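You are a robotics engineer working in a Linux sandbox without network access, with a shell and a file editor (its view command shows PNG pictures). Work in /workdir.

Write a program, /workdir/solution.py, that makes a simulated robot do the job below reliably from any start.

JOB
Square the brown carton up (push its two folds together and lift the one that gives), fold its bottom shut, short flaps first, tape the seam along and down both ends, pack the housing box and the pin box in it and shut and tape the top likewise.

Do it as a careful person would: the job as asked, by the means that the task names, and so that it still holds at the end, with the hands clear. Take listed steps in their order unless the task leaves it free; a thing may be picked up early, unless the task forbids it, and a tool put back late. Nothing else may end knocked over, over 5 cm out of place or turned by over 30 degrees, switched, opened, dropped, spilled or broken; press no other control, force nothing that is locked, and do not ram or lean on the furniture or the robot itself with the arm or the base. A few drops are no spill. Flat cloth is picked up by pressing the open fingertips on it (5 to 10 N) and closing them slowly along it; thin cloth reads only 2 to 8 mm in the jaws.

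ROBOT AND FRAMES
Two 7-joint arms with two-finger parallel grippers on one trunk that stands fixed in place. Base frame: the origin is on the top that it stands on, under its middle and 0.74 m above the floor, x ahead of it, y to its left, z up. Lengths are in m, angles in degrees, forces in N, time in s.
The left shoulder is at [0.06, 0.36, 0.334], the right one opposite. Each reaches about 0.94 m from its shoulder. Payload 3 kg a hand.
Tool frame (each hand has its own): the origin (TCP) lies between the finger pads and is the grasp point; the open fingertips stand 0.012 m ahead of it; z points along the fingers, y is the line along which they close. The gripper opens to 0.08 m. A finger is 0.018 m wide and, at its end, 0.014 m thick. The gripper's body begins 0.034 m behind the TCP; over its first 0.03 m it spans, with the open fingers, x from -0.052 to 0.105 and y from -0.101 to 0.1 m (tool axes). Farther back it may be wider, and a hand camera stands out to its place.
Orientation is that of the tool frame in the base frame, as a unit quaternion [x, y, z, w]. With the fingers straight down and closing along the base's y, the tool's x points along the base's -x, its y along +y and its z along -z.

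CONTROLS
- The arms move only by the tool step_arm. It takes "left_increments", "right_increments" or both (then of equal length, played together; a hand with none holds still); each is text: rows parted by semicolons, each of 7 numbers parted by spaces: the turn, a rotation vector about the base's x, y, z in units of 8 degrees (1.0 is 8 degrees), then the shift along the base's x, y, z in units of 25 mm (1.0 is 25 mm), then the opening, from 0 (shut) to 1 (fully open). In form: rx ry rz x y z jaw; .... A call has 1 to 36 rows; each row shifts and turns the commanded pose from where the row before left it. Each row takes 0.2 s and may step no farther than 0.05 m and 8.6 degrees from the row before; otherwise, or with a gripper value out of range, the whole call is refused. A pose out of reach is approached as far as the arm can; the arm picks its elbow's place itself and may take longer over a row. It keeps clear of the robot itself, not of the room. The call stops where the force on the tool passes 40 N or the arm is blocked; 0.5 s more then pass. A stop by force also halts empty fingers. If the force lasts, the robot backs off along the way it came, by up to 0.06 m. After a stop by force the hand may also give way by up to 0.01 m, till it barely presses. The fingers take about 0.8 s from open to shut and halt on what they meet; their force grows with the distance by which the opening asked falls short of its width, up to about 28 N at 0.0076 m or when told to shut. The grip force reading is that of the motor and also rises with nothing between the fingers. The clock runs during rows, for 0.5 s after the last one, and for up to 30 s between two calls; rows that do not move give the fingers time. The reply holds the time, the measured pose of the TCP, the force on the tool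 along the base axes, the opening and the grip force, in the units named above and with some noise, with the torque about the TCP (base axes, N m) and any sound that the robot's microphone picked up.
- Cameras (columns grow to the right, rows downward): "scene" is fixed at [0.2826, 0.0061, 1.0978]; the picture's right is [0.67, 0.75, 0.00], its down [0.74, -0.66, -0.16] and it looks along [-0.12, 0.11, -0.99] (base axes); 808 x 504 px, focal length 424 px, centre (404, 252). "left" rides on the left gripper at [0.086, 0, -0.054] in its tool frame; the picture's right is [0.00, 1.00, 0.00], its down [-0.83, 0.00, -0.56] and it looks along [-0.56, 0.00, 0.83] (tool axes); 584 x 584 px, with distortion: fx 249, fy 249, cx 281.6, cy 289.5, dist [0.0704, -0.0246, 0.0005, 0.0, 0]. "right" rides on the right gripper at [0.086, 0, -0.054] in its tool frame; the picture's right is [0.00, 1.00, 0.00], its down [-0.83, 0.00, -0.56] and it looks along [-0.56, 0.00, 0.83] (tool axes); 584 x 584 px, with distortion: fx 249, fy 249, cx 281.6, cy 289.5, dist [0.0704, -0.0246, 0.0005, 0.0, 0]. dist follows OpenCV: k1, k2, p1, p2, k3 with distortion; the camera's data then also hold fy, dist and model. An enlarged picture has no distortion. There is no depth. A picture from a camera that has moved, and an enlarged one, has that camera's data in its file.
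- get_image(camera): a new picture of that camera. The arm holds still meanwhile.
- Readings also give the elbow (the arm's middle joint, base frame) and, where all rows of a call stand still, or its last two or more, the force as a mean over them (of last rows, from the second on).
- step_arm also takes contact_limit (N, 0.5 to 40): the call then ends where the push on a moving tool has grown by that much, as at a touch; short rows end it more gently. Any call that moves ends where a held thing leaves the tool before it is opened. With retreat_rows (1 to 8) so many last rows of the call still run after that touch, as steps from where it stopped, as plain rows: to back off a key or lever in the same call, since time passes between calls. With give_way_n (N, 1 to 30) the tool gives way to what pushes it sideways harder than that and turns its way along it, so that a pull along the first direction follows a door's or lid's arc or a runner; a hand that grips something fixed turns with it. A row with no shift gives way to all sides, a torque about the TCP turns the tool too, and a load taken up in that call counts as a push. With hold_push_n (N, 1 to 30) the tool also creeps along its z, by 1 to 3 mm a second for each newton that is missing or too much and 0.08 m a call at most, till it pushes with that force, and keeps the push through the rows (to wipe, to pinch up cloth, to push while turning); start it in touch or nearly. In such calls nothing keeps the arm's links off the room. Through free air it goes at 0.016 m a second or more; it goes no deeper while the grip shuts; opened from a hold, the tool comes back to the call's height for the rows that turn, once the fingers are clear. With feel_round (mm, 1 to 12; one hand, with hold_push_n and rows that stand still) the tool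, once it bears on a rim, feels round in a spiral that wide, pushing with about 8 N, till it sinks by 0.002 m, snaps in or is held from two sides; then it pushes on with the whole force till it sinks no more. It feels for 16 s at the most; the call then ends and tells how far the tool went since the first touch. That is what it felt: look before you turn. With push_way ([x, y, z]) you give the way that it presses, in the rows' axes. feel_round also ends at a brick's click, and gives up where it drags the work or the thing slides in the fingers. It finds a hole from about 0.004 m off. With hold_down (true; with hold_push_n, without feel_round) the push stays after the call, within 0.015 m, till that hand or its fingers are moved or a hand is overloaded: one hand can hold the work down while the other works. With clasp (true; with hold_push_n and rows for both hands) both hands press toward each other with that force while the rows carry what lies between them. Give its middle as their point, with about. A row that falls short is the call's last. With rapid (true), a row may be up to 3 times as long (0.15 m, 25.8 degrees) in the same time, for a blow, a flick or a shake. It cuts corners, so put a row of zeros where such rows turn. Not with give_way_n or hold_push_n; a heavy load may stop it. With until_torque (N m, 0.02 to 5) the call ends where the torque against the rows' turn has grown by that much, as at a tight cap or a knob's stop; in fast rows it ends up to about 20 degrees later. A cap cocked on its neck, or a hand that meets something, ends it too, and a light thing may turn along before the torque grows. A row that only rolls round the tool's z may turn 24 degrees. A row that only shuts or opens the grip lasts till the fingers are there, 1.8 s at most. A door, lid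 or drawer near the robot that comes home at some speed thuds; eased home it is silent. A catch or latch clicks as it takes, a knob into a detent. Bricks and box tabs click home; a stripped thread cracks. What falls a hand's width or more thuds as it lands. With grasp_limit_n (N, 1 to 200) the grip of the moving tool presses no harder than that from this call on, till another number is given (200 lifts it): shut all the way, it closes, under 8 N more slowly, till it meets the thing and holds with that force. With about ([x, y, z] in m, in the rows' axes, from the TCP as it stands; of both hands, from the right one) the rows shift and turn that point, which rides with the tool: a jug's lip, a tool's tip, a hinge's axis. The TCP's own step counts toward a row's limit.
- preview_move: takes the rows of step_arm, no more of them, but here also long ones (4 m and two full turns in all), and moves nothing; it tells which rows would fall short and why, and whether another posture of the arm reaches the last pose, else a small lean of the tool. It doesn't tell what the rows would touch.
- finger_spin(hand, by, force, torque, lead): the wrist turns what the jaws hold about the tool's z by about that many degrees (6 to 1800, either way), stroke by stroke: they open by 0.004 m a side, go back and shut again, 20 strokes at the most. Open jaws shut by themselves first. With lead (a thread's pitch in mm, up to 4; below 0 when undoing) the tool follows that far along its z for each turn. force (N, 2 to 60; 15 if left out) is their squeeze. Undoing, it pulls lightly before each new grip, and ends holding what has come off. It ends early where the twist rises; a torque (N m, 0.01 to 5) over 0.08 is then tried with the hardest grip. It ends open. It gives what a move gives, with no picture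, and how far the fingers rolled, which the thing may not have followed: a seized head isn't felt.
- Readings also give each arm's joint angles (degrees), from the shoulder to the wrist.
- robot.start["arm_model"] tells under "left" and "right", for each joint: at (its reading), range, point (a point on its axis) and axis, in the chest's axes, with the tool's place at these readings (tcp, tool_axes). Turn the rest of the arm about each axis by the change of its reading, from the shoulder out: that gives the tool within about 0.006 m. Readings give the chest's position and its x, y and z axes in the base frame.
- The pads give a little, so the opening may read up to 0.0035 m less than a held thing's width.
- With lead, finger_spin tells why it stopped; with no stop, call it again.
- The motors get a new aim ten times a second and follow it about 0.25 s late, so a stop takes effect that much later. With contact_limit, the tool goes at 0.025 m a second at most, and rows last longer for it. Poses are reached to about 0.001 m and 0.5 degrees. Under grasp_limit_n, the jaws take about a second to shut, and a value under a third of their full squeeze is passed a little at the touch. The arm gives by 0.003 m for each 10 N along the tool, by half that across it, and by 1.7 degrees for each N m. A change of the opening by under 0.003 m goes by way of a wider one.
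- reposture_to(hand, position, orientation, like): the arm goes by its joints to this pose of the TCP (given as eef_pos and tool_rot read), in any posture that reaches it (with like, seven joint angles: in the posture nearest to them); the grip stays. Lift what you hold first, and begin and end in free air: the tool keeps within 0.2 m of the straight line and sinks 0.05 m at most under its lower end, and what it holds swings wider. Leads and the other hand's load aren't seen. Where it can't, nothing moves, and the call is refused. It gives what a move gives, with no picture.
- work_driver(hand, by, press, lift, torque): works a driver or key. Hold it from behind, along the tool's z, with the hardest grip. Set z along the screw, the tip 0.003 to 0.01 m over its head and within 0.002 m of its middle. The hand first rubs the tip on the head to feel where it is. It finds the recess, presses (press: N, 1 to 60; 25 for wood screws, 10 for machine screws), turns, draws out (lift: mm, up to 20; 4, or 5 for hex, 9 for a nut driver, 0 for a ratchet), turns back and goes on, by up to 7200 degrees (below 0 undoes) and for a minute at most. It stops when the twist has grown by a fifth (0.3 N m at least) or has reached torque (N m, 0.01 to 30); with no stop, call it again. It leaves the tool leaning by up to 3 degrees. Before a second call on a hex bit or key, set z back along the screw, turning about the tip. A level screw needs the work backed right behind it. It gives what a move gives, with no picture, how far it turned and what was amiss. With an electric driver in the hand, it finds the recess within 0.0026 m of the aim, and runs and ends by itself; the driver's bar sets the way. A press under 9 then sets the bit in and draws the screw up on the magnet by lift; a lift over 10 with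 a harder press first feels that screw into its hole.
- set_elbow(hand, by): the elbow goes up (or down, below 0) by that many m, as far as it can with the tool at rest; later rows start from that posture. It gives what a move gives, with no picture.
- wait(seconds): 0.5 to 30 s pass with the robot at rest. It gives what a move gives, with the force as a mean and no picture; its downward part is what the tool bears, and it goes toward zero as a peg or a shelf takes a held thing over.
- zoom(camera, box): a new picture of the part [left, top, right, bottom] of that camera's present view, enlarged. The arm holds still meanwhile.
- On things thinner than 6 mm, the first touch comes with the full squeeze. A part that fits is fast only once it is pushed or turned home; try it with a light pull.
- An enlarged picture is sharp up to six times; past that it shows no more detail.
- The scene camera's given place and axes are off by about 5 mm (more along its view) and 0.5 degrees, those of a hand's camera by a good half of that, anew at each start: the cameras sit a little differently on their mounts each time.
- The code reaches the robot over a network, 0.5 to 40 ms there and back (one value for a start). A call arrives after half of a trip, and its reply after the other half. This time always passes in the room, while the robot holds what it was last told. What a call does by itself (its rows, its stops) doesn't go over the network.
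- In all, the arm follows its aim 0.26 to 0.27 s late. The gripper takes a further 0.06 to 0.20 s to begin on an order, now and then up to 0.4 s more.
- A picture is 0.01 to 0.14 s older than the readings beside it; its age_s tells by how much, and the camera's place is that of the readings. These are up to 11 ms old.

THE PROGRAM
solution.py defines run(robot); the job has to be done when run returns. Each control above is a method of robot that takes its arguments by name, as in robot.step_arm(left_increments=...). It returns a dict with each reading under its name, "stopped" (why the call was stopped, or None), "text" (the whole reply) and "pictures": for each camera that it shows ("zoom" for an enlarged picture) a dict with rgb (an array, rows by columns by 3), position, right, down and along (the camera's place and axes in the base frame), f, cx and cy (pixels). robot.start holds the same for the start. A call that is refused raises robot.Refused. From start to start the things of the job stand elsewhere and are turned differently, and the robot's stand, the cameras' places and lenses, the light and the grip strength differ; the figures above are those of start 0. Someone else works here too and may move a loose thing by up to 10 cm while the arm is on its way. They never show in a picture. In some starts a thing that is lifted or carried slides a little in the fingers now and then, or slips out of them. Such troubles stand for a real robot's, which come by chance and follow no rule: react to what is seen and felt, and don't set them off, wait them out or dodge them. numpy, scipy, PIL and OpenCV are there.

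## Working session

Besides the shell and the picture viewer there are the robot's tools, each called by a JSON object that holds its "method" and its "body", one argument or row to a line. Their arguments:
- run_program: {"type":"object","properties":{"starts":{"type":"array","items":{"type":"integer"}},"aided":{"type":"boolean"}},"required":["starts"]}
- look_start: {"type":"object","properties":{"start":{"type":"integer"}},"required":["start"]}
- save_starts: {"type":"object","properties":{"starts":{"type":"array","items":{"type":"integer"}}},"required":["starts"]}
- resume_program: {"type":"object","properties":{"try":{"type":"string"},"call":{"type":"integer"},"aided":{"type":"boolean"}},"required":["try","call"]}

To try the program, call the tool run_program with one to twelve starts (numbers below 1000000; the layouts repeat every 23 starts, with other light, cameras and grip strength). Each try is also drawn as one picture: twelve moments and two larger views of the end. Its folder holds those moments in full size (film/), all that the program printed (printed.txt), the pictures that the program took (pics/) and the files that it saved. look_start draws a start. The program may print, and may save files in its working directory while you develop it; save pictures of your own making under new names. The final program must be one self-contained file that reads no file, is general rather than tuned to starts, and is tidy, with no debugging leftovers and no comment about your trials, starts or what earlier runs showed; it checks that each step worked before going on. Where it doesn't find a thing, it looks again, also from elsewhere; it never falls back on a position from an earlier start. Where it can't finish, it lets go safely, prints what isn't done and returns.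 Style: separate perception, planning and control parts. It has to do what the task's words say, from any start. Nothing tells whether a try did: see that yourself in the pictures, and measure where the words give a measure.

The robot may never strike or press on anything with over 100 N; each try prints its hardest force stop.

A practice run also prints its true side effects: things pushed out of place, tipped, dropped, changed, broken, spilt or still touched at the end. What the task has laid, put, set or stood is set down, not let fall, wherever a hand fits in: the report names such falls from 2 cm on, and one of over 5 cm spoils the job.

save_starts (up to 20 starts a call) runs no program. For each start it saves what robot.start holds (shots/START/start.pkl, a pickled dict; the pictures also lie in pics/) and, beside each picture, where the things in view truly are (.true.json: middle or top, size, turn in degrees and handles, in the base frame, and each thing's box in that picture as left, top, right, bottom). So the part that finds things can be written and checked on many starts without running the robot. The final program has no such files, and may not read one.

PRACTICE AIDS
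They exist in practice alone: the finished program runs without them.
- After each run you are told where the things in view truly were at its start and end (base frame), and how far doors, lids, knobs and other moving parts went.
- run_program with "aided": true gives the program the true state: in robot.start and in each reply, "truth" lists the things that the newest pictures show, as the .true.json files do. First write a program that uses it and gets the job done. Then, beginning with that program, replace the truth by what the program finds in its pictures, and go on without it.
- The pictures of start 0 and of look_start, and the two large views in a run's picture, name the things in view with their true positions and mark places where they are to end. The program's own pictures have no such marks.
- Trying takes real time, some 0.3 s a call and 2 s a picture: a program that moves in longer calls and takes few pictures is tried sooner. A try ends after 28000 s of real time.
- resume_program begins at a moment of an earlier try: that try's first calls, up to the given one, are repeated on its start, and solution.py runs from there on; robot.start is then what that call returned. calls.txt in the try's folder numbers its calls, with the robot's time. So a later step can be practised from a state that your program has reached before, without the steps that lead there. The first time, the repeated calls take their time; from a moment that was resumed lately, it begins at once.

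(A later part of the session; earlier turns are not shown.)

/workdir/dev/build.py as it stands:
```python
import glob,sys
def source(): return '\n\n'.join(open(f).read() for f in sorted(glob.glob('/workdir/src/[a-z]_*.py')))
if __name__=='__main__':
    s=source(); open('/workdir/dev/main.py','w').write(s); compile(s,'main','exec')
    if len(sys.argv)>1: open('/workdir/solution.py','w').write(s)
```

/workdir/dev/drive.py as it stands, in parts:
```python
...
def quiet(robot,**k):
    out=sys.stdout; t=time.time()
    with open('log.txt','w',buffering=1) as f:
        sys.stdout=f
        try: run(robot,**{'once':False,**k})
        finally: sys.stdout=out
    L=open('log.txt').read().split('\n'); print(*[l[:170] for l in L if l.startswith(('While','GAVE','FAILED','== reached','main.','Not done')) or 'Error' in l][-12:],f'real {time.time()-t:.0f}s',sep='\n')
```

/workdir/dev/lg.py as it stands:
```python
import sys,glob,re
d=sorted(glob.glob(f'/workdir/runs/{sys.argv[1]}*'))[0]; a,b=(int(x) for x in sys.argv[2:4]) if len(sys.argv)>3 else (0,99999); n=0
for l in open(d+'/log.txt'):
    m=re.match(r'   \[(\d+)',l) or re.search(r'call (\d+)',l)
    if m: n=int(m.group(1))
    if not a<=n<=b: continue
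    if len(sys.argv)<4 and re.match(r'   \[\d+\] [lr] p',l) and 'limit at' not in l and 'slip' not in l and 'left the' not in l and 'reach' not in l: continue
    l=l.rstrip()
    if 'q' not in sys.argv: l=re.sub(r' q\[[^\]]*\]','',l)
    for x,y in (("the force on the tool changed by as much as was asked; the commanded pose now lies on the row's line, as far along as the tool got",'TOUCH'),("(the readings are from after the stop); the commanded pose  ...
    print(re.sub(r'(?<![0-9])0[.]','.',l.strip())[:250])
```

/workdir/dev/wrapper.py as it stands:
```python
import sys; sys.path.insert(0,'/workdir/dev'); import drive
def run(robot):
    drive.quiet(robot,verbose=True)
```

```bash
cd /workdir; cat src/a_base.py | sed -n 28,260p; cat src/d_plan.py
```

```text
# ======================================================================================
# Geometry
# ======================================================================================

X, Y, Z = np.eye(3)
MIRROR = np.diag([1.0, -1.0, 1.0, 1.0])


def vec(*values):
    return np.array(values, float)


def cos(angle):
    return np.cos(np.radians(angle))


def sin(angle):
    return np.sin(np.radians(angle))


def wrap(angle, period=360):
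    return (angle + period / 2) % period - period / 2


def turn(axis, angle):
    return Rotation.from_rotvec(np.asarray(axis) * np.radians(angle)).as_matrix()


def axes(z, x):
    """The orientation whose z points along z and whose x is nearest to x."""
    z = z / np.linalg.norm(z)
    x = x - z * (x @ z)
    x = x / np.linalg.norm(x)
    return np.column_stack([x, np.cross(z, x), z])


def pose(place=(0, 0, 0), rotation=np.eye(3)):
    result = np.eye(4)
    result[:3, :3], result[:3, 3] = rotation, place
    return result


def flat_pose(x, y, yaw):
    return pose((x, y, 0), turn(Z, yaw))


def yaw_of(frame):
    return np.degrees(np.arctan2(frame[1, 0], frame[0, 0]))


def moved(frame, shift):
    return pose(shift) @ frame


def carry_points(frame, points):
    return np.asarray(points) @ frame[:3, :3].T + frame[:3, 3]


def mirrored(frame, side):
    """The frame itself for the left side (+1), its mirror image for the right (-1)."""
    return frame if side > 0 else MIRROR @ frame @ MIRROR


def difference(start, end):
    """Shift and rotation vector (degrees) that lead from one pose to another."""
    spin = Rotation.from_matrix(end[:3, :3] @ start[:3, :3].T).as_rotvec(degrees=True)
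    return end[:3, 3] - start[:3, 3], spin


def steps_between(start, end, stride, swing):
    shift, spin = difference(start, end)
    return max(1, int(np.ceil(max(np.linalg.norm(shift) / stride, np.linalg.norm(spin) / swing) - 1e-6)))


def subdivide(way, stride, swing):
    poses = [way[0]]
    for start, end in zip(way, way[1:]):
        shift, spin = difference(start, end)
        count = steps_between(start, end, stride, swing)
        for part in np.arange(1, count + 1) / count:
            poses.append(pose(start[:3, 3] + shift * part, turn(spin, part) @ start[:3, :3]))
    return poses


def cuboid(low, high):
    return np.array(list(itertools.product(*zip(low, high))), float)


# ======================================================================================
# The robot's body
# ======================================================================================

LEFT, RIGHT = 1, -1                      # an arm is named by its side; -arm is the other one
ARM_NAME = {LEFT: "left", RIGHT: "right"}
SHOULDER = vec(0.06, -0.36, 0.334)       # of the right arm; the left one is its mirror image
JOINT_LOW = vec(-164, -99, -164, 6, -164, -33, -209)
JOINT_HIGH = vec(164, 99, 164, 174, 164, 179, 119)
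UPPER_ARM, ELBOW_STEP, FOREARM, WRIST_STEP, TOOL_LENGTH = 0.316, 0.0825, 0.384, 0.088, 0.207
REST = vec(0, -40, 0, 100, 0, 80, -20)   # high above the table, out of the other arm's way
JAW_SPAN, FINGER_TIP, FINGER_THICKNESS, FINGER_HALF_WIDTH = 0.08, 0.012, 0.014, 0.009

# Spheres (x, y, z, radius) that cover the hand (tool frame) and the fixed parts (base frame).
HAND_SPHERES = np.array([[0, y, -0.066, 0.034] for y in (-0.068, -0.034, 0, 0.034, 0.068)]
                        + [[0.088, 0, -0.058, 0.02], [0.055, 0, -0.07, 0.014], [-0.04, 0, -0.064, 0.02]]
                        + [[0, y, -0.012, 0.014] for y in (-0.045, 0, 0.045)])
BASE_SPHERES = np.array([[x, y, z, r] for y in (-0.36, 0.36) for x, z, r in (
    (0.06, 0.05, 0.094), (0.06, 0.12, 0.088), (0.06, 0.19, 0.056), (0.06, 0.26, 0.056), (-0.02, 0.06, 0.08))])
POST_SPHERES = np.array([[0, 0, 0.03, 0.055], [0, 0, 0.08, 0.055], [0.03, 0, 0.14, 0.035],
                         [-0.03, 0, 0.14, 0.04], [-0.09, 0, 0.14, 0.04], [-0.15, 0, 0.95, 0.1]]
                        + [[0.018 - 0.24 * z, 0, z, 0.03] for z in np.arange(0.18, 0.9, 0.04)])
WEB, ELBOW, FORE, WRIST, HAND, LOAD = 5, 7, 9, 14, 20, 31      # where these parts begin in an arm's list of spheres
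NO_LOAD = np.zeros((0, 4))


def _about(axis, radians):
    i, j = (axis + 1) % 3, (axis + 2) % 3
    result = np.zeros(np.shape(radians) + (3, 3))
    result[..., axis, axis] = 1
    result[..., i, i] = result[..., j, j] = np.cos(radians)
    result[..., j, i] = np.sin(radians)
    result[..., i, j] = -result[..., j, i]
    return result


class Chain:
    """The right arm's links for one posture or for an array of postures."""

    def __init__(self, joints):
        angles = np.radians(np.asarray(joints, float))
        self.turns = [_about(2, angles[..., 0])]
        for i in range(1, 7):
            self.turns.append(self.turns[-1] @ _about(1 if i % 2 else 2, angles[..., i]))
        upper, fore, wrist = self.turns[2], self.turns[3], self.turns[5]
        self.elbow = SHOULDER + upper[..., 2] * UPPER_ARM + upper[..., 0] * ELBOW_STEP
        self.wrist = self.elbow - fore[..., 0] * ELBOW_STEP + fore[..., 2] * FOREARM
        self.flange = self.wrist - wrist[..., 0] * WRIST_STEP
        self.tcp = self.flange + wrist[..., 2] * TOOL_LENGTH
        self.axes = np.stack([r[..., 1 if i % 2 else 2] for i, r in enumerate(self.turns)], -2)

    def jacobian(self):
        shoulder = np.broadcast_to(SHOULDER, self.tcp.shape)
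        pivots = np.stack([shoulder] * 3 + [self.elbow, self.wrist, self.wrist, self.flange], -2)
        shifts = np.cross(self.axes, self.tcp[..., None, :] - pivots)
        return np.concatenate([shifts, 0.3 * self.axes], -1).swapaxes(-1, -2)


def tool_pose(arm, joints):
    chain = Chain(joints)
    return mirrored(pose(chain.tcp, chain.turns[6]), -arm)


def arm_spheres(arm, joints, load=NO_LOAD):
    """Centres and radii of the spheres that cover an arm, its hand and what the hand holds."""
    chain = Chain(joints)
    _, lift, upper, bend, fore, side, roll = np.moveaxis(chain.axes, -2, 0)
    links = ([(SHOULDER + lift * d, 0.065) for d in (0.06, -0.06)]
             + [(SHOULDER + upper * d, 0.06) for d in (0.1, 0.17, 0.24)]
             + [(SHOULDER + upper * 0.075 + lift * d, 0.058) for d in (0.045, -0.045)]
             + [(chain.elbow + bend * d, 0.062) for d in (0.05, -0.05)]
             + [(chain.wrist - fore * d + side * s, r) for d, s, r in (
                 (0.31, 0, 0.06), (0.23, 0, 0.06), (0.17, 0.05, 0.045), (0.12, 0.08, 0.035),
                 (0.06, 0.08, 0.04), (0, 0.075, 0.052), (0, 0, 0.055))]
             + [(chain.flange + roll * d, 0.047) for d in (-0.04, 0.01, 0.06, 0.09)])
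    flip = vec(1, -arm, 1)
    held = np.vstack([HAND_SPHERES, load])
    on_tool = chain.tcp[..., None, :] + (held[:, :3] * flip) @ chain.turns[6].swapaxes(-1, -2)
    centres = np.concatenate([np.stack([c for c, _ in links], -2), on_tool], -2)
    return centres * flip, np.r_[[r for _, r in links], held[:, 3]]


def joint_margin(joints):
    return np.minimum(joints - JOINT_LOW, JOINT_HIGH - joints).min(-1)


def postures(arm, tool, spacing=10):
    """Postures that reach a pose, about `spacing` degrees apart (closed form over the last joint)."""
    tool = mirrored(tool, -arm)
    q7 = np.radians(np.arange(JOINT_LOW[6], JOINT_HIGH[6], 0.5))
    r6 = tool[:3, :3] @ _about(2, -q7)
    wrist = tool[:3, 3] - tool[:3, 2] * TOOL_LENGTH + r6[..., 0] * WRIST_STEP - SHOULDER
    upper, fore = np.hypot(UPPER_ARM, ELBOW_STEP), np.hypot(FOREARM, ELBOW_STEP)
    found = []
    with np.errstate(invalid="ignore", divide="ignore"):
        q4 = (np.arccos(((wrist ** 2).sum(1) - upper ** 2 - fore ** 2) / (2 * upper * fore))
              + np.arctan2(ELBOW_STEP, UPPER_ARM) + np.arctan2(ELBOW_STEP, FOREARM))
        across = ELBOW_STEP * (np.cos(q4) - 1) - UPPER_ARM * np.sin(q4)
        along = ELBOW_STEP * np.sin(q4) + UPPER_ARM * np.cos(q4) + FOREARM
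        w6 = np.einsum("nji,nj->ni", r6, wrist)
        for bend, lean in itertools.product((1, -1), repeat=2):
            q6 = np.arctan2(-w6[:, 0], w6[:, 2]) + bend * np.arccos(along / np.hypot(w6[:, 0], w6[:, 2]))
            r5 = r6 @ _about(1, -q6)
            w5 = np.einsum("nji,nj->ni", r5, wrist)
            q5 = np.arctan2(-w5[:, 1] / across, w5[:, 0] / across)
            r3 = r5 @ _about(2, -q5) @ _about(1, -q4)
            q1 = np.arctan2(lean * r3[:, 1, 2], lean * r3[:, 0, 2])
            q2 = lean * np.arccos(np.clip(r3[:, 2, 2], -1, 1))
            q3 = np.arctan2(lean * r3[:, 2, 1], -lean * r3[:, 2, 0])
            q6 = (q6 + np.pi / 2) % (2 * np.pi) - np.pi / 2
            last = None
            joints = np.degrees(np.c_[q1, q2, q3, q4, q5, q6, q7])
            for candidate in joints[joint_margin(joints) > 3]:
                if last is None or np.abs(candidate - last).max() > spacing:
                    found.append(candidate)
                    last = candidate
    return np.reshape(found, (-1, 7))


def follow(arm, starts, poses):
    """How the arm tracks poses from each start posture: joint paths and the worst pose errors."""
    joints, path, worst = np.array(starts, float), [], 0
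    for target in poses:
        target = mirrored(target, -arm)
        for _ in range(2):
            chain = Chain(joints)
            jacobian, off = chain.jacobian(), target[:3, :3] @ chain.turns[6].swapaxes(-1, -2)
            twist = (off - off.swapaxes(-1, -2))[:, [2, 0, 1], [1, 2, 0]]
            error = np.c_[target[:3, 3] - chain.tcp, 0.15 * twist]
            gram = jacobian @ jacobian.swapaxes(-1, -2) + 2e-5 * np.eye(6)
            step = np.degrees(jacobian.swapaxes(-1, -2) @ np.linalg.solve(gram, error[..., None]))[..., 0]
            joints = joints + step / np.maximum(1, np.abs(step).max(1, keepdims=True) / 8)
        path.append(joints)
        worst = np.maximum(worst, np.linalg.norm(error, axis=1))
    return np.stack(path, 1), worst
# ======================================================================================
# Planning: room to move
# ======================================================================================

ARM_GAP = 0.022                          # the robot keeps its arms this far apart
FOOT_GAP = 0.016                         # and this far from their feet, though not what they hold
SHOULDER_GAP, BULGE_GAP = 0.012, 0.028   # and a wrist, and the forearm's bulge, this far from the shoulder
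FINE = (0.008, 2.5)                      # shift and turn between the poses at which a way is tried


@dataclass
class Block:
    """A box that the arms keep clear of."""
    frame: np.ndarray
    half: np.ndarray

    @classmethod
    def around(cls, frame, points):
        low, high = np.min(points, 0), np.max(points, 0)
        return cls(frame @ pose((low + high) / 2), (high - low) / 2)

    def gaps(self, centres, radii):
        beyond = np.abs((centres - self.frame[:3, 3]) @ self.frame[:3, :3]) - self.half
        return np.linalg.norm(np.maximum(beyond, 0), axis=-1) + np.minimum(beyond.max(-1), 0) - radii


def sphere_gap(centres, radii, others, other_radii):
    squares = ((centres ** 2).sum(-1)[..., None] + (others ** 2).sum(-1)[..., None, :]
               - 2 * centres @ others.swapaxes(-1, -2))
    return (np.sqrt(np.maximum(squares, 0)) - radii[:, None] - other_radii).min((-1, -2))


@dataclass
class Room:
    """Where the arms are, what they hold and what stands about."""
    joints: dict
    loads: dict = field(default_factory=lambda: {LEFT: NO_LOAD, RIGHT: NO_LOAD})
    blocks: dict = field(default_factory=dict)

    def with_arm(self, arm, joints):
        """The same room with an arm in another posture, or in several at once."""
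        return replace(self, joints={**self.joints, arm: joints})

    def blockers(self, camera):
        """Spheres (x, y, z, radius) of all that may stand in a camera's view."""
        spheres = [BASE_SPHERES + (0, 0, 0, FOOT_GAP), POST_SPHERES[POST_SPHERES[:, 2] < 0.9]]
        for arm, joints in self.joints.items():
            own = np.column_stack(arm_spheres(arm, joints, self.loads[arm]))
            spheres.append(np.delete(own, [HAND + 5, HAND + 6], 0) if camera == arm else own)
        return np.vstack(spheres) + (0, 0, 0, 0.006)

    def clearance(self, arm, joints, touch=()):
        """The least gap in each posture. The hand and its load may touch what `touch` names."""
        centres, radii = arm_spheres(arm, joints, self.loads[arm])

        def part(first, last=None):
            return centres[..., first:last, :], radii[first:last]

        def limbs(name):
            return part(0, HAND if name in touch else None)

        low, low_radii = limbs("table")
        index = np.arange(len(radii))
        foot_margin = FOOT_GAP * (index < LOAD)
        shoulder_margin = np.where(index <= WRIST, BULGE_GAP, SHOULDER_GAP) * (index < LOAD)
        other, other_radii = arm_spheres(-arm, np.atleast_2d(self.joints[-arm]), self.loads[-arm])
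        other_radii = np.tile(other_radii + ARM_GAP * (np.arange(len(other_radii)) < LOAD), len(other))
        gaps = [(low[..., 2] - low_radii).min(-1),
                sphere_gap(*part(2), POST_SPHERES[:, :3], POST_SPHERES[:, 3]),
                sphere_gap(centres[..., ELBOW:, :], (radii + foot_margin)[ELBOW:], BASE_SPHERES[:, :3], BASE_SPHERES[:, 3]),
                sphere_gap(centres[..., WRIST - 2:, :], (radii + shoulder_margin)[WRIST - 2:], *part(0, WEB)),
                sphere_gap(*part(HAND), *part(WEB, ELBOW)),
                sphere_gap(*part(HAND), *part(FORE, WRIST)),
                sphere_gap(centres, radii - ARM_GAP * (index >= LOAD), other.reshape(-1, 3), other_radii)]
        gaps += [block.gaps(*limbs(name)).min(-1) for name, blocks in self.blocks.items() for block in blocks]
        return np.min(gaps, 0)


@dataclass
class Option:
    """One way, followed from one posture. A score of 1 is roomy, below 0 it cannot be done."""
    score: float
    way: list
    path: np.ndarray


def options(room, arm, way, touch=(), starts=None, spacing=12):
    """Rates a way for every posture that it can begin in."""
    if starts is None:
        starts = postures(arm, way[0], spacing)
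        starts = starts[room.clearance(arm, starts, touch) > -0.005] if len(starts) else starts
    if not len(starts):
        return []
    paths, errors = follow(arm, starts, subdivide(way, *FINE))
    samples = paths[:, ::-3]
    dexterity = np.linalg.svd(Chain(samples).jacobian(), compute_uv=False)[..., -1].min(1)
    scores = np.min([joint_margin(paths).min(1) / 16, room.clearance(arm, samples, touch).min(1) / 0.03,
                     (dexterity - 0.005) / 0.025, 1.5 - errors / 0.004], 0)
    return sorted((Option(score, way, path) for score, path in zip(scores, paths)), key=lambda o: -o.score)


def best_score(room, arm, ways, touch):
    return max((option.score for way in ways for option in options(room, arm, way, touch)), default=-1)


def ranked(room, arm, found):
    """Workable options, the roomy ones that begin near the present posture first."""
    def merit(option):
        return min(option.score, 0.9) - 0.0008 * np.abs(option.path[0] - room.joints[arm]).sum()
    return sorted((option for option in found if option.score > 0), key=merit, reverse=True)


def paired(room, ways, touch):
    """The best option of each arm's ways, which both go together till the shorter one ends, or None."""
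    legs = min(len(choice[0]) for choice in ways.values())
    common = {arm: len(subdivide(choice[0][:legs], *FINE)) for arm, choice in ways.items()}

    def score(pair):
        left, right = (pair[arm].path[common[arm] - 1::-10] for arm in (LEFT, RIGHT))
        gaps = room.with_arm(RIGHT, right).clearance(LEFT, left, touch)
        return min(0.9, gaps.min() / 0.03, *(option.score for option in pair.values()))

    found = [ranked(room, arm, [option for way in choice for option in
                                options(room.with_arm(-arm, REST), arm, way, touch, spacing=8)])[:8]
             for arm, choice in ways.items()]
    best = max((dict(zip(ways, pair)) for pair in itertools.product(*found)), key=score, default=None)
    return best if best and score(best) > 0 else None


def route(room, arm, goal, seed=0):
    """Postures that lead to the goal in straight joint moves, with all the room there is, or None."""
    for margin in (0.03, 0.018, 0.01, 0.005):
        if path := _grow_trees(room, arm, goal, margin, np.random.default_rng(seed)):
            return path
    return None


def _grow_trees(room, arm, goal, margin, random):
    """Grows a random tree from each end till they see each other, and cuts the path's corners."""
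    ends = np.array([room.joints[arm], goal])
    end_gaps = room.clearance(arm, ends) - 0.003

    def free_part(a, b):
        """The postures on the line from a to b, as far as they are clear, and whether that is all."""
        line = np.linspace(a, b, int(np.abs(a - b).max() / 2.5) + 2)
        away = np.maximum(np.abs(line[:, None] - ends).max(-1) - 4, 0)
        clear = room.clearance(arm, line) >= np.minimum(margin, (end_gaps + 0.0008 * away).min(1))
        return (line, True) if clear.all() else (line[:max(clear.argmin() - 1, 0)], False)

    def extend(tree, lure):
        branch = tree[np.linalg.norm(np.array([branch[-1] for branch in tree]) - lure, axis=1).argmin()]
        line, whole = free_part(branch[-1], lure)
        if len(line) < 2:
            return None, False
        tree.append(branch + [line[-1]])
        return tree[-1], whole

    if free_part(*ends)[1]:
        return [goal]
    trees = [[[ends[0]]], [[ends[1]]]]
    for i in range(1200):
        own, other = trees[i % 2], trees[1 - i % 2]
        lure = own[random.integers(len(own))][-1] + random.normal(0, random.uniform(5, 35), 7)
        branch, _ = extend(own, np.clip(lure, JOINT_LOW + 5, JOINT_HIGH - 5))
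        reply, met = extend(other, branch[-1]) if branch else (None, False)
        if met:
            path = (branch + reply[-2::-1])[::-1 if i % 2 else 1]
            for _ in range(80):
                first, last = np.sort(random.integers(0, len(path), 2))
                if last > first + 1 and free_part(path[first], path[last])[1]:
                    path = path[:first + 1] + path[last:]
            return path[1:]
    return None
```

```bash
cd /workdir; python3 dev/build.py; cat > solution.py <<'E'
import sys; sys.path.insert(0,'/workdir/dev'); import drive
def run(robot):
    drive.quiet(robot,verbose=True,resume=('101_start48',7),until=9,once=False)
E
```

```text
(no output)
```

{"method": "resume_program", "body": {
  "try": "101_start48",
  "call": 357
}}

```text
start 48: the program ran to its end; ended at 1011 s after 117 calls; force stops 0; side effects: none; picture: runs/105_start48/film.png
truly, at the start (base frame, m): housing box middle [0.092, 0.176, 0.015], turned 35.0 degrees; brown carton inside top [0.09, -0.165, 0.089], turned -90.0 degrees; pin box middle [0.215, 0.147, 0.02], turned -77.0 degrees; leaflet middle [0.529, -0.25, 0.133], turned -90.0 degrees; red tape gun middle [0.164, -0.586, 0.029], turned 10.0 degrees; brown carton back top flap middle [0.229, -0.335, 0.012], turned to 0.0 degrees (shut 90.0, open 0.0); brown carton back wall middle [0.135, -0.335, 0.012], turned to 178.0 degrees (shut 90.0, open 0.0)
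truly, at the end (base frame, m): brown carton middle [0.289, 0.005, 0.052], turned -90.0 degrees; housing box middle [0.205, 0.003, 0.019], turned 0.0 degrees; pin box middle [0.224, 0.004, 0.054], turned -180.0 degrees; brown carton back top flap middle [0.115, -0.003, 0.146], turned to -1.3 degrees (shut 90.0, open 0.0); brown carton front top flap middle [0.289, 0.005, 0.146], turned to 0.4 degrees (shut 90.0, open 0.0); brown carton left top flap middle [0.201, 0.124, 0.142], turned to -1.4 degrees (shut 90.0, open 0.0); brown carton right top flap middle [0.203, -0.12, 0.142], turned to 0.8 degrees (shut 90.0, open 0.0); brown carton back wall middle [0.115, -0.003, 0.053], turned to 92.2 degrees (shut 90.0, open 0.0); brown carton left wall middle [0.201, 0.123, 0.053], turned to 87.8 degrees (shut 90.0, open 0.0); brown carton right wall middle [0.203, -0.121, 0.053], turned to 87.8 degrees (shut 90.0, open 0.0); brown carton left bottom flap middle [0.203, 0.08, 0.007], turned to 91.5 degrees (shut 90.0, open 0.0); brown carton front bottom flap middle [0.246, 0.004, 0.002], turned to 90.3 degrees (shut 90.0, open 0.0); brown carton back bottom flap middle [0.159, -0.002, 0.002], turned to 89.9 degrees (shut 90.0, open 0.0); brown carton right bottom flap middle [0.201, -0.078, 0.006], turned to 90.3 degrees (shut 90.0, open 0.0)
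truly, parts that move: brown carton back top flap turns from 90 (shut) to 0 (open) degrees: 0 at the start, -1.3 to 4.1 on the way, -1.3 at the end; brown carton back wall turns from 90 (shut) to 0 (open) degrees: 178 at the start, 45 to 178 on the way, 92.2 at the end; brown carton left top flap turns from 90 (shut) to 0 (open) degrees: 0 at the start, -1.5 to 0.3 on the way, -1.4 at the end; brown carton left wall turns from 90 (shut) to 0 (open) degrees: 2 at the start, 2 to 135 on the way, 87.8 at the end; brown carton front top flap turns from 90 (shut) to 0 (open) degrees: 0 at the start, -0.2 to 3.8 on the way, 0.4 at the end; brown carton left bottom flap turns from 90 (shut) to 0 (open) degrees: 0 at the start, 0 to 164.8 on the way, 91.5 at the end; brown carton front bottom flap turns from 90 (shut) to 0 (open) degrees: 0 at the start, -0.8 to 90.4 on the way, 90.3 at the end; brown carton back bottom flap turns from 90 (shut) to 0 (open) degrees: 0 at the start, -1 to 90.4 on the way, 89.9 at the end
== reached 9 call 474 t 1011
real 173s
```

```bash
cd /workdir; python3 dev/lg.py 105_start48 | cut -c1-200 | head -60; cp dev/wrapper.py solution.py
```

```text
== 7 turn the carton upright call 357 t 771
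[363|pic1] fit_carton [.191,-.045,-2.145,-1.778,90.0,89.85,90.039,89.28] a.90 v1.00 |
[372|pic2] fit_carton [.201,-.0,2.738,-2.212,89.893,89.739,90.137,88.963] a.89 v1.00 |
[381|pic3] fit_carton [.2,.0,2.636,-2.175,89.797,89.639,90.254,88.734] a.89 v1.00 |
[390|pic4] fit_carton [.2,.0,2.248,-2.11,89.724,89.55,90.36,88.486] a.88 v1.00 |
[392|pic5] find_box [.194,.215,-.253] a1.00 v1.00 |
[392|pic5] find_box [.195,.221,186.434] a.51 v1.00 |
[392|pic5] find_box [.217,.241,181.124] a.45 v1.00 |
[392|pic5] find_box [.264,.369,179.484] a1.00 v1.00 |
[392|pic5] find_box [.262,.369,13.899] a.58 v1.00 |
[392|pic5] find_box [.248,.371,197.599] a.43 v1.00 |
[399|pic6] find_box [.0,.0,.0] a.00 v.00 |
[399|pic6] find_box [.0,.0,.0] a.00 v.00 |
[399|pic6] find_box [.0,.0,.0] a.00 v.00 |
[399|pic6] find_box [.196,.213,179.948] a.90 v1.00 |
[399|pic6] find_box [.197,.224,-.48] a.80 v1.00 |
[399|pic6] find_box [.0,.0,.0] a.00 v.00 |
[410] plan left .33 [3,14,2,167,71,85,-176]
[428|pic7] fit_carton [.204,.001,.273,1.908,.832,.594,.191,1.636] a.89 v1.00 |
== 8 pack the boxes call 428 t 909
[431|pic8] fit_carton [.202,.001,.295,1.854,1.082,.939,-.402,2.644] a.89 v1.00 |
[431|pic8] find_box [.249,.268,179.708] a1.00 v.79 |
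[433] plan right .41 [66,31,6,101,-4,49,74]
[436|pic9] find_box [.265,.366,179.923] a1.00 v1.00 |
[436|pic9] find_box [.261,.36,174.743] a.48 v1.00 |
[436|pic9] find_box [.25,.343,.318] a.53 v1.00 |
[436|pic9] find_box [.25,.268,180.152] a1.00 v1.00 |
[436|pic9] find_box [.248,.267,-10.616] a.23 v1.00 |
[436|pic9] find_box [.213,.268,181.127] a.84 v1.00 |
[436] plan right .36 [65,31,7,101,-5,48,74]
[449|pic10] fit_carton [.201,.004,.246,2.294,.891,.175,-.245,2.121] a.95 v1.00 |
[449|pic10] find_box [.207,.005,180.327] a1.00 v1.00 |
[452|pic11] fit_carton [.201,.004,.341,2.261,.866,-.437,-.379,1.768] a.95 v1.00 |
[452|pic11] find_box [.0,.0,.0] a.00 v.00 |
[455] plan right .32 [36,75,75,67,-70,83,-80]
[459|pic12] find_box [.264,.367,179.883] a1.00 v1.00 |
[459|pic12] find_box [.265,.373,180.24] a.51 v1.00 |
[459|pic12] find_box [.28,.364,179.054] a.62 v1.00 |
[459] plan right .26 [37,73,72,67,-67,82,-81]
[474|pic13] fit_carton [.199,.004,.064,2.283,1.266,-.586,-.672,.725] a.96 v1.00 |
[474|pic13] find_box [.223,.005,179.858] a1.00 v1.00 |
== reached 9 call 474 t 1011
```

{"method": "run_program", "body": {
  "starts": [32,37,41,42,43,44,45,26]
}}

```text
start 32: the program ran to its end; ended at 1547 s after 719 calls; force stops 0; side effects: none; picture: runs/106_start32/film.png
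truly, at the start (base frame, m): housing box middle [0.114, 0.112, 0.015], turned -84.0 degrees; brown carton inside top [0.09, -0.165, 0.089], turned -90.0 degrees; pin box middle [0.254, 0.135, 0.02], turned 35.0 degrees; leaflet middle [0.529, -0.25, 0.133], turned -90.0 degrees; brown carton back top flap middle [0.229, -0.335, 0.012], turned to 0.0 degrees (shut 90.0, open 0.0); red tape gun middle [0.164, -0.586, 0.029], turned 10.0 degrees; brown carton left top flap middle [0.225, -0.13, 0.009], turned to 0.0 degrees (shut 90.0, open 0.0); brown carton front top flap middle [0.229, -0.165, 0.002], turned to 0.0 degrees (shut 90.0, open 0.0); clipboard middle [0.5, 0.28, 0.009], turned -84.0 degrees
truly, at the end (base frame, m): brown carton middle [0.271, -0.026, 0.052], turned -95.0 degrees; brown carton left top flap middle [0.193, 0.057, 0.095], turned to 95.0 degrees (shut 90.0, open 0.0); brown carton left wall middle [0.195, 0.1, 0.052], turned to 87.9 degrees (shut 90.0, open 0.0); brown carton front top flap middle [0.228, -0.022, 0.103], turned to 90.3 degrees (shut 90.0, open 0.0); brown carton back top flap middle [0.141, -0.021, 0.103], turned to 90.3 degrees (shut 90.0, open 0.0); brown carton back wall middle [0.097, -0.017, 0.052], turned to 92.1 degrees (shut 90.0, open 0.0); brown carton right top flap middle [0.176, -0.1, 0.096], turned to 93.7 degrees (shut 90.0, open 0.0); brown carton right wall middle [0.174, -0.143, 0.052], turned to 87.9 degrees (shut 90.0, open 0.0); clipboard middle [0.5, 0.28, 0.009], turned -84.0 degrees
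truly, parts that move: brown carton back top flap turns from 90 (shut) to 0 (open) degrees: 0 at the start, -2.4 to 90.4 on the way, 90.3 at the end; brown carton left top flap turns from 90 (shut) to 0 (open) degrees: 0 at the start, -1.9 to 164.3 on the way, 95 at the end; brown carton front top flap turns from 90 (shut) to 0 (open) degrees: 0 at the start, 0 to 90.4 on the way, 90.3 at the end; brown carton left wall turns from 90 (shut) to 0 (open) degrees: 2 at the start, 2 to 135 on the way, 87.9 at the end; brown carton left bottom flap turns from 90 (shut) to 0 (open) degrees: 0 at the start, -0.7 to 164.1 on the way, 90.9 at the end; brown carton front bottom flap turns from 90 (shut) to 0 (open) degrees: 0 at the start, 0 to 90.4 on the way, 90 at the end; brown carton back wall turns from 90 (shut) to 0 (open) degrees: 178 at the start, 45 to 178 on the way, 92.1 at the end; brown carton back bottom flap turns from 90 (shut) to 0 (open) degrees: 0 at the start, 0 to 90.4 on the way, 90 at the end
While trying to set the boxes aside: a finger met something beside the pin box.
== reached 12 call 716 t 1547
real 1270s

start 37: the program ran to its end; ended at 1529 s after 716 calls; force stops 0; side effects: none; picture: runs/106_start37/film.png
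truly, at the start (base frame, m): housing box middle [0.043, 0.137, 0.015], turned -142.0 degrees; brown carton inside top [0.09, -0.165, 0.089], turned -90.0 degrees; pin box middle [0.258, 0.1, 0.02], turned -23.0 degrees; leaflet middle [0.529, -0.25, 0.133], turned -90.0 degrees; red tape gun middle [0.164, -0.586, 0.029], turned 10.0 degrees; brown carton right top flap middle [0.225, -0.37, 0.005], turned to -0.0 degrees (shut 90.0, open 0.0); brown carton back top flap middle [0.229, -0.335, 0.012], turned to 0.0 degrees (shut 90.0, open 0.0); brown carton back wall middle [0.135, -0.335, 0.012], turned to 178.0 degrees (shut 90.0, open 0.0)
truly, at the end (base frame, m): brown carton middle [0.271, -0.022, 0.052], turned -93.0 degrees; brown carton left top flap middle [0.19, 0.058, 0.096], turned to 94.0 degrees (shut 90.0, open 0.0); brown carton left wall middle [0.191, 0.101, 0.052], turned to 87.8 degrees (shut 90.0, open 0.0); brown carton front top flap middle [0.228, -0.02, 0.103], turned to 90.4 degrees (shut 90.0, open 0.0); brown carton back top flap middle [0.14, -0.021, 0.103], turned to 90.4 degrees (shut 90.0, open 0.0); brown carton back wall middle [0.097, -0.018, 0.052], turned to 92.2 degrees (shut 90.0, open 0.0); brown carton right top flap middle [0.178, -0.099, 0.095], turned to 94.9 degrees (shut 90.0, open 0.0); brown carton right wall middle [0.177, -0.142, 0.052], turned to 87.8 degrees (shut 90.0, open 0.0); clipboard middle [0.5, 0.28, 0.009], turned -84.0 degrees
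truly, parts that move: brown carton right top flap turns from 90 (shut) to 0 (open) degrees: -0 at the start, -0 to 165.1 on the way, 94.9 at the end; brown carton back top flap turns from 90 (shut) to 0 (open) degrees: 0 at the start, -2.2 to 90.4 on the way, 90.4 at the end; brown carton back wall turns from 90 (shut) to 0 (open) degrees: 178 at the start, 45 to 178 on the way, 92.2 at the end; brown carton left top flap turns from 90 (shut) to 0 (open) degrees: 0 at the start, -1.8 to 163.2 on the way, 94 at the end; brown carton left wall turns from 90 (shut) to 0 (open) degrees: 2 at the start, 2 to 135 on the way, 87.8 at the end; brown carton front top flap turns from 90 (shut) to 0 (open) degrees: 0 at the start, -0.1 to 90.4 on the way, 90.4 at the end; brown carton left bottom flap turns from 90 (shut) to 0 (open) degrees: 0 at the start, -0.1 to 165.8 on the way, 91.1 at the end; brown carton front bottom flap turns from 90 (shut) to 0 (open) degrees: 0 at the start, -1.4 to 90.4 on the way, 90 at the end
== reached 12 call 714 t 1529
real 1269s

start 41: the program ran to its end; ended at 1577 s after 728 calls; force stops 0; side effects: none; picture: runs/106_start41/film.png
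truly, at the start (base frame, m): housing box middle [0.21, -0.087, 0.015], turned -49.0 degrees; brown carton inside top [0.16, 0.115, 0.089], turned 90.0 degrees; pin box middle [0.085, -0.151, 0.02], turned -31.0 degrees; brown carton left bottom flap middle [0.205, 0.08, 0.009], turned to 0.0 degrees (shut 90.0, open 0.0); brown carton back bottom flap middle [0.209, 0.285, 0.012], turned to 0.0 degrees (shut 90.0, open 0.0); brown carton front bottom flap middle [0.209, 0.115, 0.002], turned to 0.0 degrees (shut 90.0, open 0.0)
truly, at the end (base frame, m): brown carton middle [0.105, 0.041, 0.052], turned 90.0 degrees; brown carton left top flap middle [0.19, -0.035, 0.096], turned to 93.9 degrees (shut 90.0, open 0.0); brown carton left wall middle [0.191, -0.078, 0.052], turned to 87.7 degrees (shut 90.0, open 0.0); brown carton back top flap middle [0.235, 0.047, 0.103], turned to 90.1 degrees (shut 90.0, open 0.0); brown carton front top flap middle [0.148, 0.041, 0.103], turned to 90.4 degrees (shut 90.0, open 0.0); brown carton back wall middle [0.279, 0.046, 0.052], turned to 92.3 degrees (shut 90.0, open 0.0); brown carton right top flap middle [0.194, 0.123, 0.095], turned to 95.5 degrees (shut 90.0, open 0.0); brown carton right wall middle [0.193, 0.166, 0.052], turned to 87.7 degrees (shut 90.0, open 0.0)
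truly, parts that move: brown carton left bottom flap turns from 90 (shut) to 0 (open) degrees: 0 at the start, -0.2 to 164.9 on the way, 90.8 at the end; brown carton back bottom flap turns from 90 (shut) to 0 (open) degrees: 0 at the start, 0 to 90.4 on the way, 90 at the end; brown carton front bottom flap turns from 90 (shut) to 0 (open) degrees: 0 at the start, -1.1 to 90.4 on the way, 90 at the end; brown carton left wall turns from 90 (shut) to 0 (open) degrees: 2 at the start, 2 to 135 on the way, 87.7 at the end; brown carton left top flap turns from 90 (shut) to 0 (open) degrees: 0 at the start, -1.5 to 164.8 on the way, 93.9 at the end; brown carton front top flap turns from 90 (shut) to 0 (open) degrees: 0 at the start, -1.4 to 90.4 on the way, 90.4 at the end; brown carton back wall turns from 90 (shut) to 0 (open) degrees: 178 at the start, 45 to 178 on the way, 92.3 at the end; brown carton back top flap turns from 90 (shut) to 0 (open) degrees: 0 at the start, 0 to 90.4 on the way, 90.1 at the end
== reached 12 call 724 t 1577
real 1322s

start 42: the program ran to its end; ended at 1579 s after 740 calls; force stops 0; side effects: none; picture: runs/106_start42/film.png
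truly, at the start (base frame, m): housing box middle [0.192, -0.162, 0.015], turned -2.0 degrees; brown carton inside top [0.16, 0.165, 0.089], turned 90.0 degrees; pin box middle [0.023, -0.137, 0.02], turned -117.0 degrees; brown carton right bottom flap middle [0.205, 0.37, 0.005], turned to -0.0 degrees (shut 90.0, open 0.0); brown carton back bottom flap middle [0.209, 0.335, 0.012], turned to 0.0 degrees (shut 90.0, open 0.0)
truly, at the end (base frame, m): brown carton middle [0.104, 0.044, 0.052], turned 89.0 degrees; brown carton left top flap middle [0.188, -0.033, 0.095], turned to 95.5 degrees (shut 90.0, open 0.0); brown carton left wall middle [0.189, -0.076, 0.052], turned to 87.8 degrees (shut 90.0, open 0.0); brown carton back top flap middle [0.235, 0.048, 0.103], turned to 90.0 degrees (shut 90.0, open 0.0); brown carton front top flap middle [0.147, 0.043, 0.103], turned to 90.4 degrees (shut 90.0, open 0.0); brown carton back wall middle [0.278, 0.048, 0.052], turned to 92.2 degrees (shut 90.0, open 0.0); brown carton right top flap middle [0.194, 0.125, 0.096], turned to 94.8 degrees (shut 90.0, open 0.0); brown carton right wall middle [0.193, 0.168, 0.052], turned to 87.8 degrees (shut 90.0, open 0.0)
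truly, parts that move: brown carton right bottom flap turns from 90 (shut) to 0 (open) degrees: -0 at the start, -0 to 166.6 on the way, 91.4 at the end; brown carton back bottom flap turns from 90 (shut) to 0 (open) degrees: 0 at the start, -1.6 to 90.4 on the way, 90 at the end; brown carton left bottom flap turns from 90 (shut) to 0 (open) degrees: 0 at the start, -0.1 to 163.7 on the way, 90.3 at the end; brown carton left wall turns from 90 (shut) to 0 (open) degrees: 2 at the start, 2 to 135 on the way, 87.8 at the end; brown carton front bottom flap turns from 90 (shut) to 0 (open) degrees: 0 at the start, -1 to 90.4 on the way, 90 at the end; brown carton left top flap turns from 90 (shut) to 0 (open) degrees: 0 at the start, -1.3 to 165.2 on the way, 95.5 at the end; brown carton front top flap turns from 90 (shut) to 0 (open) degrees: 0 at the start, -0.7 to 90.4 on the way, 90.4 at the end; brown carton back wall turns from 90 (shut) to 0 (open) degrees: 178 at the start, 45 to 178 on the way, 92.2 at the end
== reached 12 call 736 t 1579
real 1301s

start 43: the program ran to its end; ended at 1762 s after 831 calls; force stops 0; side effects: none; picture: runs/106_start43/film.png
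truly, at the start (base frame, m): housing box middle [0.183, -0.152, 0.015], turned 82.0 degrees; brown carton inside top [0.16, 0.115, 0.089], turned 90.0 degrees; pin box middle [0.004, -0.157, 0.02], turned -166.0 degrees
truly, at the end (base frame, m): brown carton middle [0.105, 0.044, 0.052], turned 89.0 degrees; brown carton left top flap middle [0.189, -0.034, 0.095], turned to 95.6 degrees (shut 90.0, open 0.0); brown carton left wall middle [0.19, -0.077, 0.052], turned to 87.7 degrees (shut 90.0, open 0.0); brown carton back top flap middle [0.236, 0.048, 0.103], turned to 90.0 degrees (shut 90.0, open 0.0); brown carton front top flap middle [0.149, 0.043, 0.103], turned to 90.4 degrees (shut 90.0, open 0.0); brown carton back wall middle [0.279, 0.047, 0.052], turned to 92.3 degrees (shut 90.0, open 0.0); brown carton right top flap middle [0.196, 0.124, 0.095], turned to 95.4 degrees (shut 90.0, open 0.0); brown carton right wall middle [0.195, 0.167, 0.052], turned to 87.7 degrees (shut 90.0, open 0.0)
truly, parts that move: brown carton left bottom flap turns from 90 (shut) to 0 (open) degrees: 0 at the start, 0 to 165.5 on the way, 90.8 at the end; brown carton front bottom flap turns from 90 (shut) to 0 (open) degrees: 0 at the start, -0.3 to 90.4 on the way, 90 at the end; brown carton left wall turns from 90 (shut) to 0 (open) degrees: 2 at the start, 2 to 135 on the way, 87.7 at the end; brown carton left top flap turns from 90 (shut) to 0 (open) degrees: 0 at the start, 0 to 165.3 on the way, 95.6 at the end; brown carton front top flap turns from 90 (shut) to 0 (open) degrees: 0 at the start, -1.1 to 90.4 on the way, 90.4 at the end; brown carton back top flap turns from 90 (shut) to 0 (open) degrees: 0 at the start, -2.1 to 90.4 on the way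, 90 at the end; brown carton back wall turns from 90 (shut) to 0 (open) degrees: 178 at the start, 45 to 178 on the way, 92.3 at the end; brown carton back bottom flap turns from 90 (shut) to 0 (open) degrees: 0 at the start, -0.7 to 90.4 on the way, 90 at the end
While trying to tape the bottom: a thing slipped out of the fingers.
== reached 12 call 826 t 1762
real 1507s

start 44: the program ran to its end; ended at 1500 s after 702 calls; force stops 0; side effects: none; picture: runs/106_start44/film.png
truly, at the start (base frame, m): brown carton middle [0.135, -0.165, 0.002], turned -90.0 degrees; housing box middle [0.12, 0.14, 0.015], turned 3.0 degrees; brown carton inside top [0.09, -0.165, 0.089], turned -90.0 degrees; pin box middle [0.253, 0.108, 0.02], turned 59.0 degrees; leaflet middle [0.529, -0.25, 0.133], turned -90.0 degrees; red tape gun middle [0.164, -0.586, 0.029], turned 10.0 degrees; clipboard middle [0.5, 0.28, 0.009], turned -84.0 degrees; brown carton right top flap middle [0.225, -0.37, 0.005], turned to -0.0 degrees (shut 90.0, open 0.0); brown carton back top flap middle [0.229, -0.335, 0.012], turned to 0.0 degrees (shut 90.0, open 0.0)
truly, at the end (base frame, m): brown carton middle [0.271, -0.022, 0.052], turned -93.0 degrees; brown carton left top flap middle [0.19, 0.059, 0.096], turned to 94.2 degrees (shut 90.0, open 0.0); brown carton left wall middle [0.191, 0.102, 0.052], turned to 88.0 degrees (shut 90.0, open 0.0); brown carton front top flap middle [0.228, -0.019, 0.103], turned to 90.3 degrees (shut 90.0, open 0.0); brown carton back top flap middle [0.141, -0.019, 0.103], turned to 90.4 degrees (shut 90.0, open 0.0); brown carton back wall middle [0.097, -0.017, 0.052], turned to 92.0 degrees (shut 90.0, open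 0.0); brown carton right top flap middle [0.178, -0.098, 0.096], turned to 93.8 degrees (shut 90.0, open 0.0); brown carton right wall middle [0.177, -0.141, 0.052], turned to 88.0 degrees (shut 90.0, open 0.0); clipboard middle [0.5, 0.28, 0.009], turned -84.0 degrees
truly, parts that move: brown carton right top flap turns from 90 (shut) to 0 (open) degrees: -0 at the start, -0.6 to 162.9 on the way, 93.8 at the end; brown carton back top flap turns from 90 (shut) to 0 (open) degrees: 0 at the start, -1.1 to 90.4 on the way, 90.4 at the end; brown carton left top flap turns from 90 (shut) to 0 (open) degrees: 0 at the start, -1.5 to 165.4 on the way, 94.2 at the end; brown carton left wall turns from 90 (shut) to 0 (open) degrees: 2 at the start, 2 to 135 on the way, 88 at the end; brown carton front top flap turns from 90 (shut) to 0 (open) degrees: 0 at the start, -0.3 to 90.4 on the way, 90.3 at the end; brown carton left bottom flap turns from 90 (shut) to 0 (open) degrees: 0 at the start, -0.5 to 164.2 on the way, 90.2 at the end; brown carton front bottom flap turns from 90 (shut) to 0 (open) degrees: 0 at the start, -0.8 to 90.4 on the way, 90 at the end; brown carton back wall turns from 90 (shut) to 0 (open) degrees: 178 at the start, 45 to 178 on the way, 92 at the end
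== reached 12 call 698 t 1500
real 1212s

start 45: the program ran to its end; ended at 422 s after 219 calls; force stops 0; side effects: none; picture: runs/106_start45/film.png
truly, at the start (base frame, m): housing box middle [0.204, -0.112, 0.015], turned 144.0 degrees; brown carton inside top [0.16, 0.115, 0.089], turned 90.0 degrees; pin box middle [0.017, -0.173, 0.02], turned 66.0 degrees
truly, at the end (base frame, m): brown carton middle [0.212, -0.005, 0.002], turned 87.0 degrees; housing box middle [0.25, -0.268, 0.015], turned 0.0 degrees; pin box middle [0.264, -0.368, 0.02], turned 0.0 degrees
truly, parts that move: brown carton left bottom flap turns from 90 (shut) to 0 (open) degrees: 0 at the start, 0 to 0 on the way, 0 at the end; brown carton front bottom flap turns from 90 (shut) to 0 (open) degrees: 0 at the start, 0 to 0.8 on the way, 0.8 at the end; brown carton left wall turns from 90 (shut) to 0 (open) degrees: 2 at the start, 2 to 135 on the way, 93.6 at the end; brown carton left top flap turns from 90 (shut) to 0 (open) degrees: 0 at the start, 0 to 0 on the way, 0 at the end; brown carton front top flap turns from 90 (shut) to 0 (open) degrees: 0 at the start, 0 to 0 on the way, 0 at the end; brown carton back bottom flap turns from 90 (shut) to 0 (open) degrees: 0 at the start, 0 to 0.8 on the way, 0.8 at the end; brown carton back wall turns from 90 (shut) to 0 (open) degrees: 178 at the start, 45 to 178 on the way, 86.4 at the end; brown carton back top flap turns from 90 (shut) to 0 (open) degrees: 0 at the start, 0 to 0 on the way, 0 at the end
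While trying to square the carton up: the carton does not stay square.
While trying to square the carton up: the carton does not stay square.
While trying to square the carton up: the carton does not stay square.
While trying to square the carton up: the carton does not stay square.
While trying to square the carton up: the carton does not stay square.
While trying to square the carton up: the carton does not stay square.
While trying to square the carton up: the carton does not stay square.
While trying to square the carton up: the carton does not stay square.
GAVE UP
real 245s

start 26: the program ran to its end; ended at 1622 s after 762 calls; force stops 0; side effects: none; picture: runs/106_start26/film.png
truly, at the start (base frame, m): housing box middle [0.066, 0.174, 0.015], turned 157.0 degrees; brown carton inside top [0.101, -0.061, 0.089], turned -100.0 degrees; pin box middle [0.243, 0.132, 0.02], turned -16.0 degrees; leaflet middle [0.559, -0.073, 0.133], turned -87.0 degrees; clipboard middle [0.5, 0.38, 0.009], turned -84.0 degrees; brown carton front top flap middle [0.237, -0.084, 0.002], turned to 0.0 degrees (shut 90.0, open 0.0); brown carton left top flap middle [0.239, -0.049, 0.009], turned to 0.0 degrees (shut 90.0, open 0.0); brown carton back top flap middle [0.209, -0.252, 0.012], turned to 0.0 degrees (shut 90.0, open 0.0); brown carton left wall middle [0.151, -0.034, 0.009], turned to 2.0 degrees (shut 90.0, open 0.0); red tape gun middle [0.279, -0.459, 0.029], turned 4.0 degrees; brown carton back wall middle [0.117, -0.236, 0.012], turned to 178.0 degrees (shut 90.0, open 0.0)
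truly, at the end (base frame, m): brown carton middle [0.273, -0.026, 0.052], turned -95.0 degrees; brown carton left top flap middle [0.195, 0.058, 0.095], turned to 95.5 degrees (shut 90.0, open 0.0); brown carton left wall middle [0.198, 0.101, 0.052], turned to 87.9 degrees (shut 90.0, open 0.0); brown carton front top flap middle [0.23, -0.022, 0.103], turned to 90.4 degrees (shut 90.0, open 0.0); brown carton back top flap middle [0.143, -0.019, 0.103], turned to 90.4 degrees (shut 90.0, open 0.0); brown carton back wall middle [0.1, -0.015, 0.052], turned to 92.1 degrees (shut 90.0, open 0.0); brown carton right top flap middle [0.178, -0.099, 0.096], turned to 94.3 degrees (shut 90.0, open 0.0); brown carton right wall middle [0.175, -0.142, 0.052], turned to 87.9 degrees (shut 90.0, open 0.0); leaflet middle [0.559, -0.073, 0.133], turned -87.0 degrees; clipboard middle [0.5, 0.38, 0.009], turned -84.0 degrees
truly, parts that move: brown carton front top flap turns from 90 (shut) to 0 (open) degrees: 0 at the start, -0.8 to 90.4 on the way, 90.4 at the end; brown carton left top flap turns from 90 (shut) to 0 (open) degrees: 0 at the start, -0.1 to 165.1 on the way, 95.5 at the end; brown carton back top flap turns from 90 (shut) to 0 (open) degrees: 0 at the start, -1.1 to 90.4 on the way, 90.4 at the end; brown carton left wall turns from 90 (shut) to 0 (open) degrees: 2 at the start, 2 to 135 on the way, 87.9 at the end; brown carton back wall turns from 90 (shut) to 0 (open) degrees: 178 at the start, 45 to 178 on the way, 92.1 at the end; brown carton left bottom flap turns from 90 (shut) to 0 (open) degrees: 0 at the start, -0.6 to 167.5 on the way, 90.1 at the end; brown carton front bottom flap turns from 90 (shut) to 0 (open) degrees: 0 at the start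, -1.5 to 90.4 on the way, 90 at the end; brown carton back bottom flap turns from 90 (shut) to 0 (open) degrees: 0 at the start, -0.4 to 90.4 on the way, 90 at the end
While trying to turn the carton upright: a hand met something beside the carton.
== reached 12 call 760 t 1622
real 1362s
```

```bash
cd /workdir; python3 dev/lg.py 106_start45 | cut -c1-220 | tail -50; ls runs/106_start45/pics | tail -22 | tr '\n' ' '
```

```text
While trying to square the carton up: the carton does not stay square.
[167|pic19] find_box [.249,-.271,179.093] a1.00 v1.00 |
[167|pic19] find_box [.248,-.273,171.269] a.50 v1.00 |
[167|pic19] find_box [.259,-.287,177.125] a.71 v1.00 |
[167|pic19] find_box [.262,-.369,179.416] a1.00 v1.00 |
[167|pic19] find_box [.26,-.368,166.872] a.52 v1.00 |
[167|pic19] find_box [.248,-.365,178.535] a.57 v1.00 |
[170|pic20] fit_tube [.214,.034,-2.711,107.062] a.87 v1.00 |
While trying to square the carton up: the carton does not stay square.
[176|pic21] find_box [.248,-.27,179.03] a1.00 v1.00 |
[176|pic21] find_box [.248,-.273,171.515] a.50 v1.00 |
[176|pic21] find_box [.211,-.286,180.651] a.79 v1.00 |
[176|pic21] find_box [.262,-.369,179.581] a1.00 v1.00 |
[176|pic21] find_box [.259,-.369,166.57] a.55 v1.00 |
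[176|pic21] find_box [.247,-.365,-2.71] a.56 v1.00 |
[179|pic22] fit_tube [.214,.034,-2.819,106.68] a.88 v1.00 |
While trying to square the carton up: the carton does not stay square.
[185|pic23] find_box [.249,-.27,179.398] a1.00 v1.00 |
[185|pic23] find_box [.249,-.272,171.122] a.50 v1.00 |
[185|pic23] find_box [.259,-.287,177.58] a.68 v1.00 |
[185|pic23] find_box [.262,-.369,179.847] a1.00 v1.00 |
[185|pic23] find_box [.26,-.368,166.21] a.58 v1.00 |
[185|pic23] find_box [.248,-.364,178.918] a.56 v1.00 |
[188|pic24] fit_tube [.214,.034,-2.847,106.933] a.88 v1.00 |
While trying to square the carton up: the carton does not stay square.
[194|pic25] find_box [.249,-.27,179.146] a1.00 v1.00 |
[194|pic25] find_box [.248,-.273,171.232] a.50 v1.00 |
[194|pic25] find_box [.259,-.287,177.462] a.68 v1.00 |
[194|pic25] find_box [.262,-.369,179.638] a1.00 v1.00 |
[194|pic25] find_box [.26,-.368,166.851] a.55 v1.00 |
[194|pic25] find_box [.247,-.364,178.634] a.59 v1.00 |
[197|pic26] fit_tube [.214,.034,-2.788,106.814] a.87 v1.00 |
While trying to square the carton up: the carton does not stay square.
[203|pic27] find_box [.248,-.27,179.438] a1.00 v1.00 |
[203|pic27] find_box [.248,-.273,171.304] a.50 v1.00 |
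[203|pic27] find_box [.259,-.286,178.055] a.71 v1.00 |
[203|pic27] find_box [.262,-.369,179.64] a1.00 v1.00 |
[203|pic27] find_box [.26,-.368,166.191] a.55 v1.00 |
[203|pic27] find_box [.247,-.37,163.221] a.43 v1.00 |
[206|pic28] fit_tube [.214,.034,-2.854,106.836] a.87 v1.00 |
While trying to square the carton up: the carton does not stay square.
[212|pic29] find_box [.248,-.27,179.127] a1.00 v1.00 |
[212|pic29] find_box [.248,-.273,171.566] a.47 v1.00 |
[212|pic29] find_box [.212,-.285,180.795] a.79 v1.00 |
[212|pic29] find_box [.262,-.369,-.333] a1.00 v1.00 |
[212|pic29] find_box [.26,-.368,166.883] a.52 v1.00 |
[212|pic29] find_box [.247,-.364,178.072] a.56 v1.00 |
[215|pic30] fit_tube [.214,.032,-2.848,106.254] a.89 v1.00 |
While trying to square the carton up: the carton does not stay square.
GAVE UP
206_right.json 206_right.png 213_right.json 213_right.png 216_right.json 216_right.png 222_right.json 222_right.png 225_right.json 225_right.png 232_right.json 232_right.png 235_right.json 235_right.png 241_right.json 241_right.png 245_right.json 245_right.png 251_right.json 251_right.png 254_right.json 254_right.png 
```

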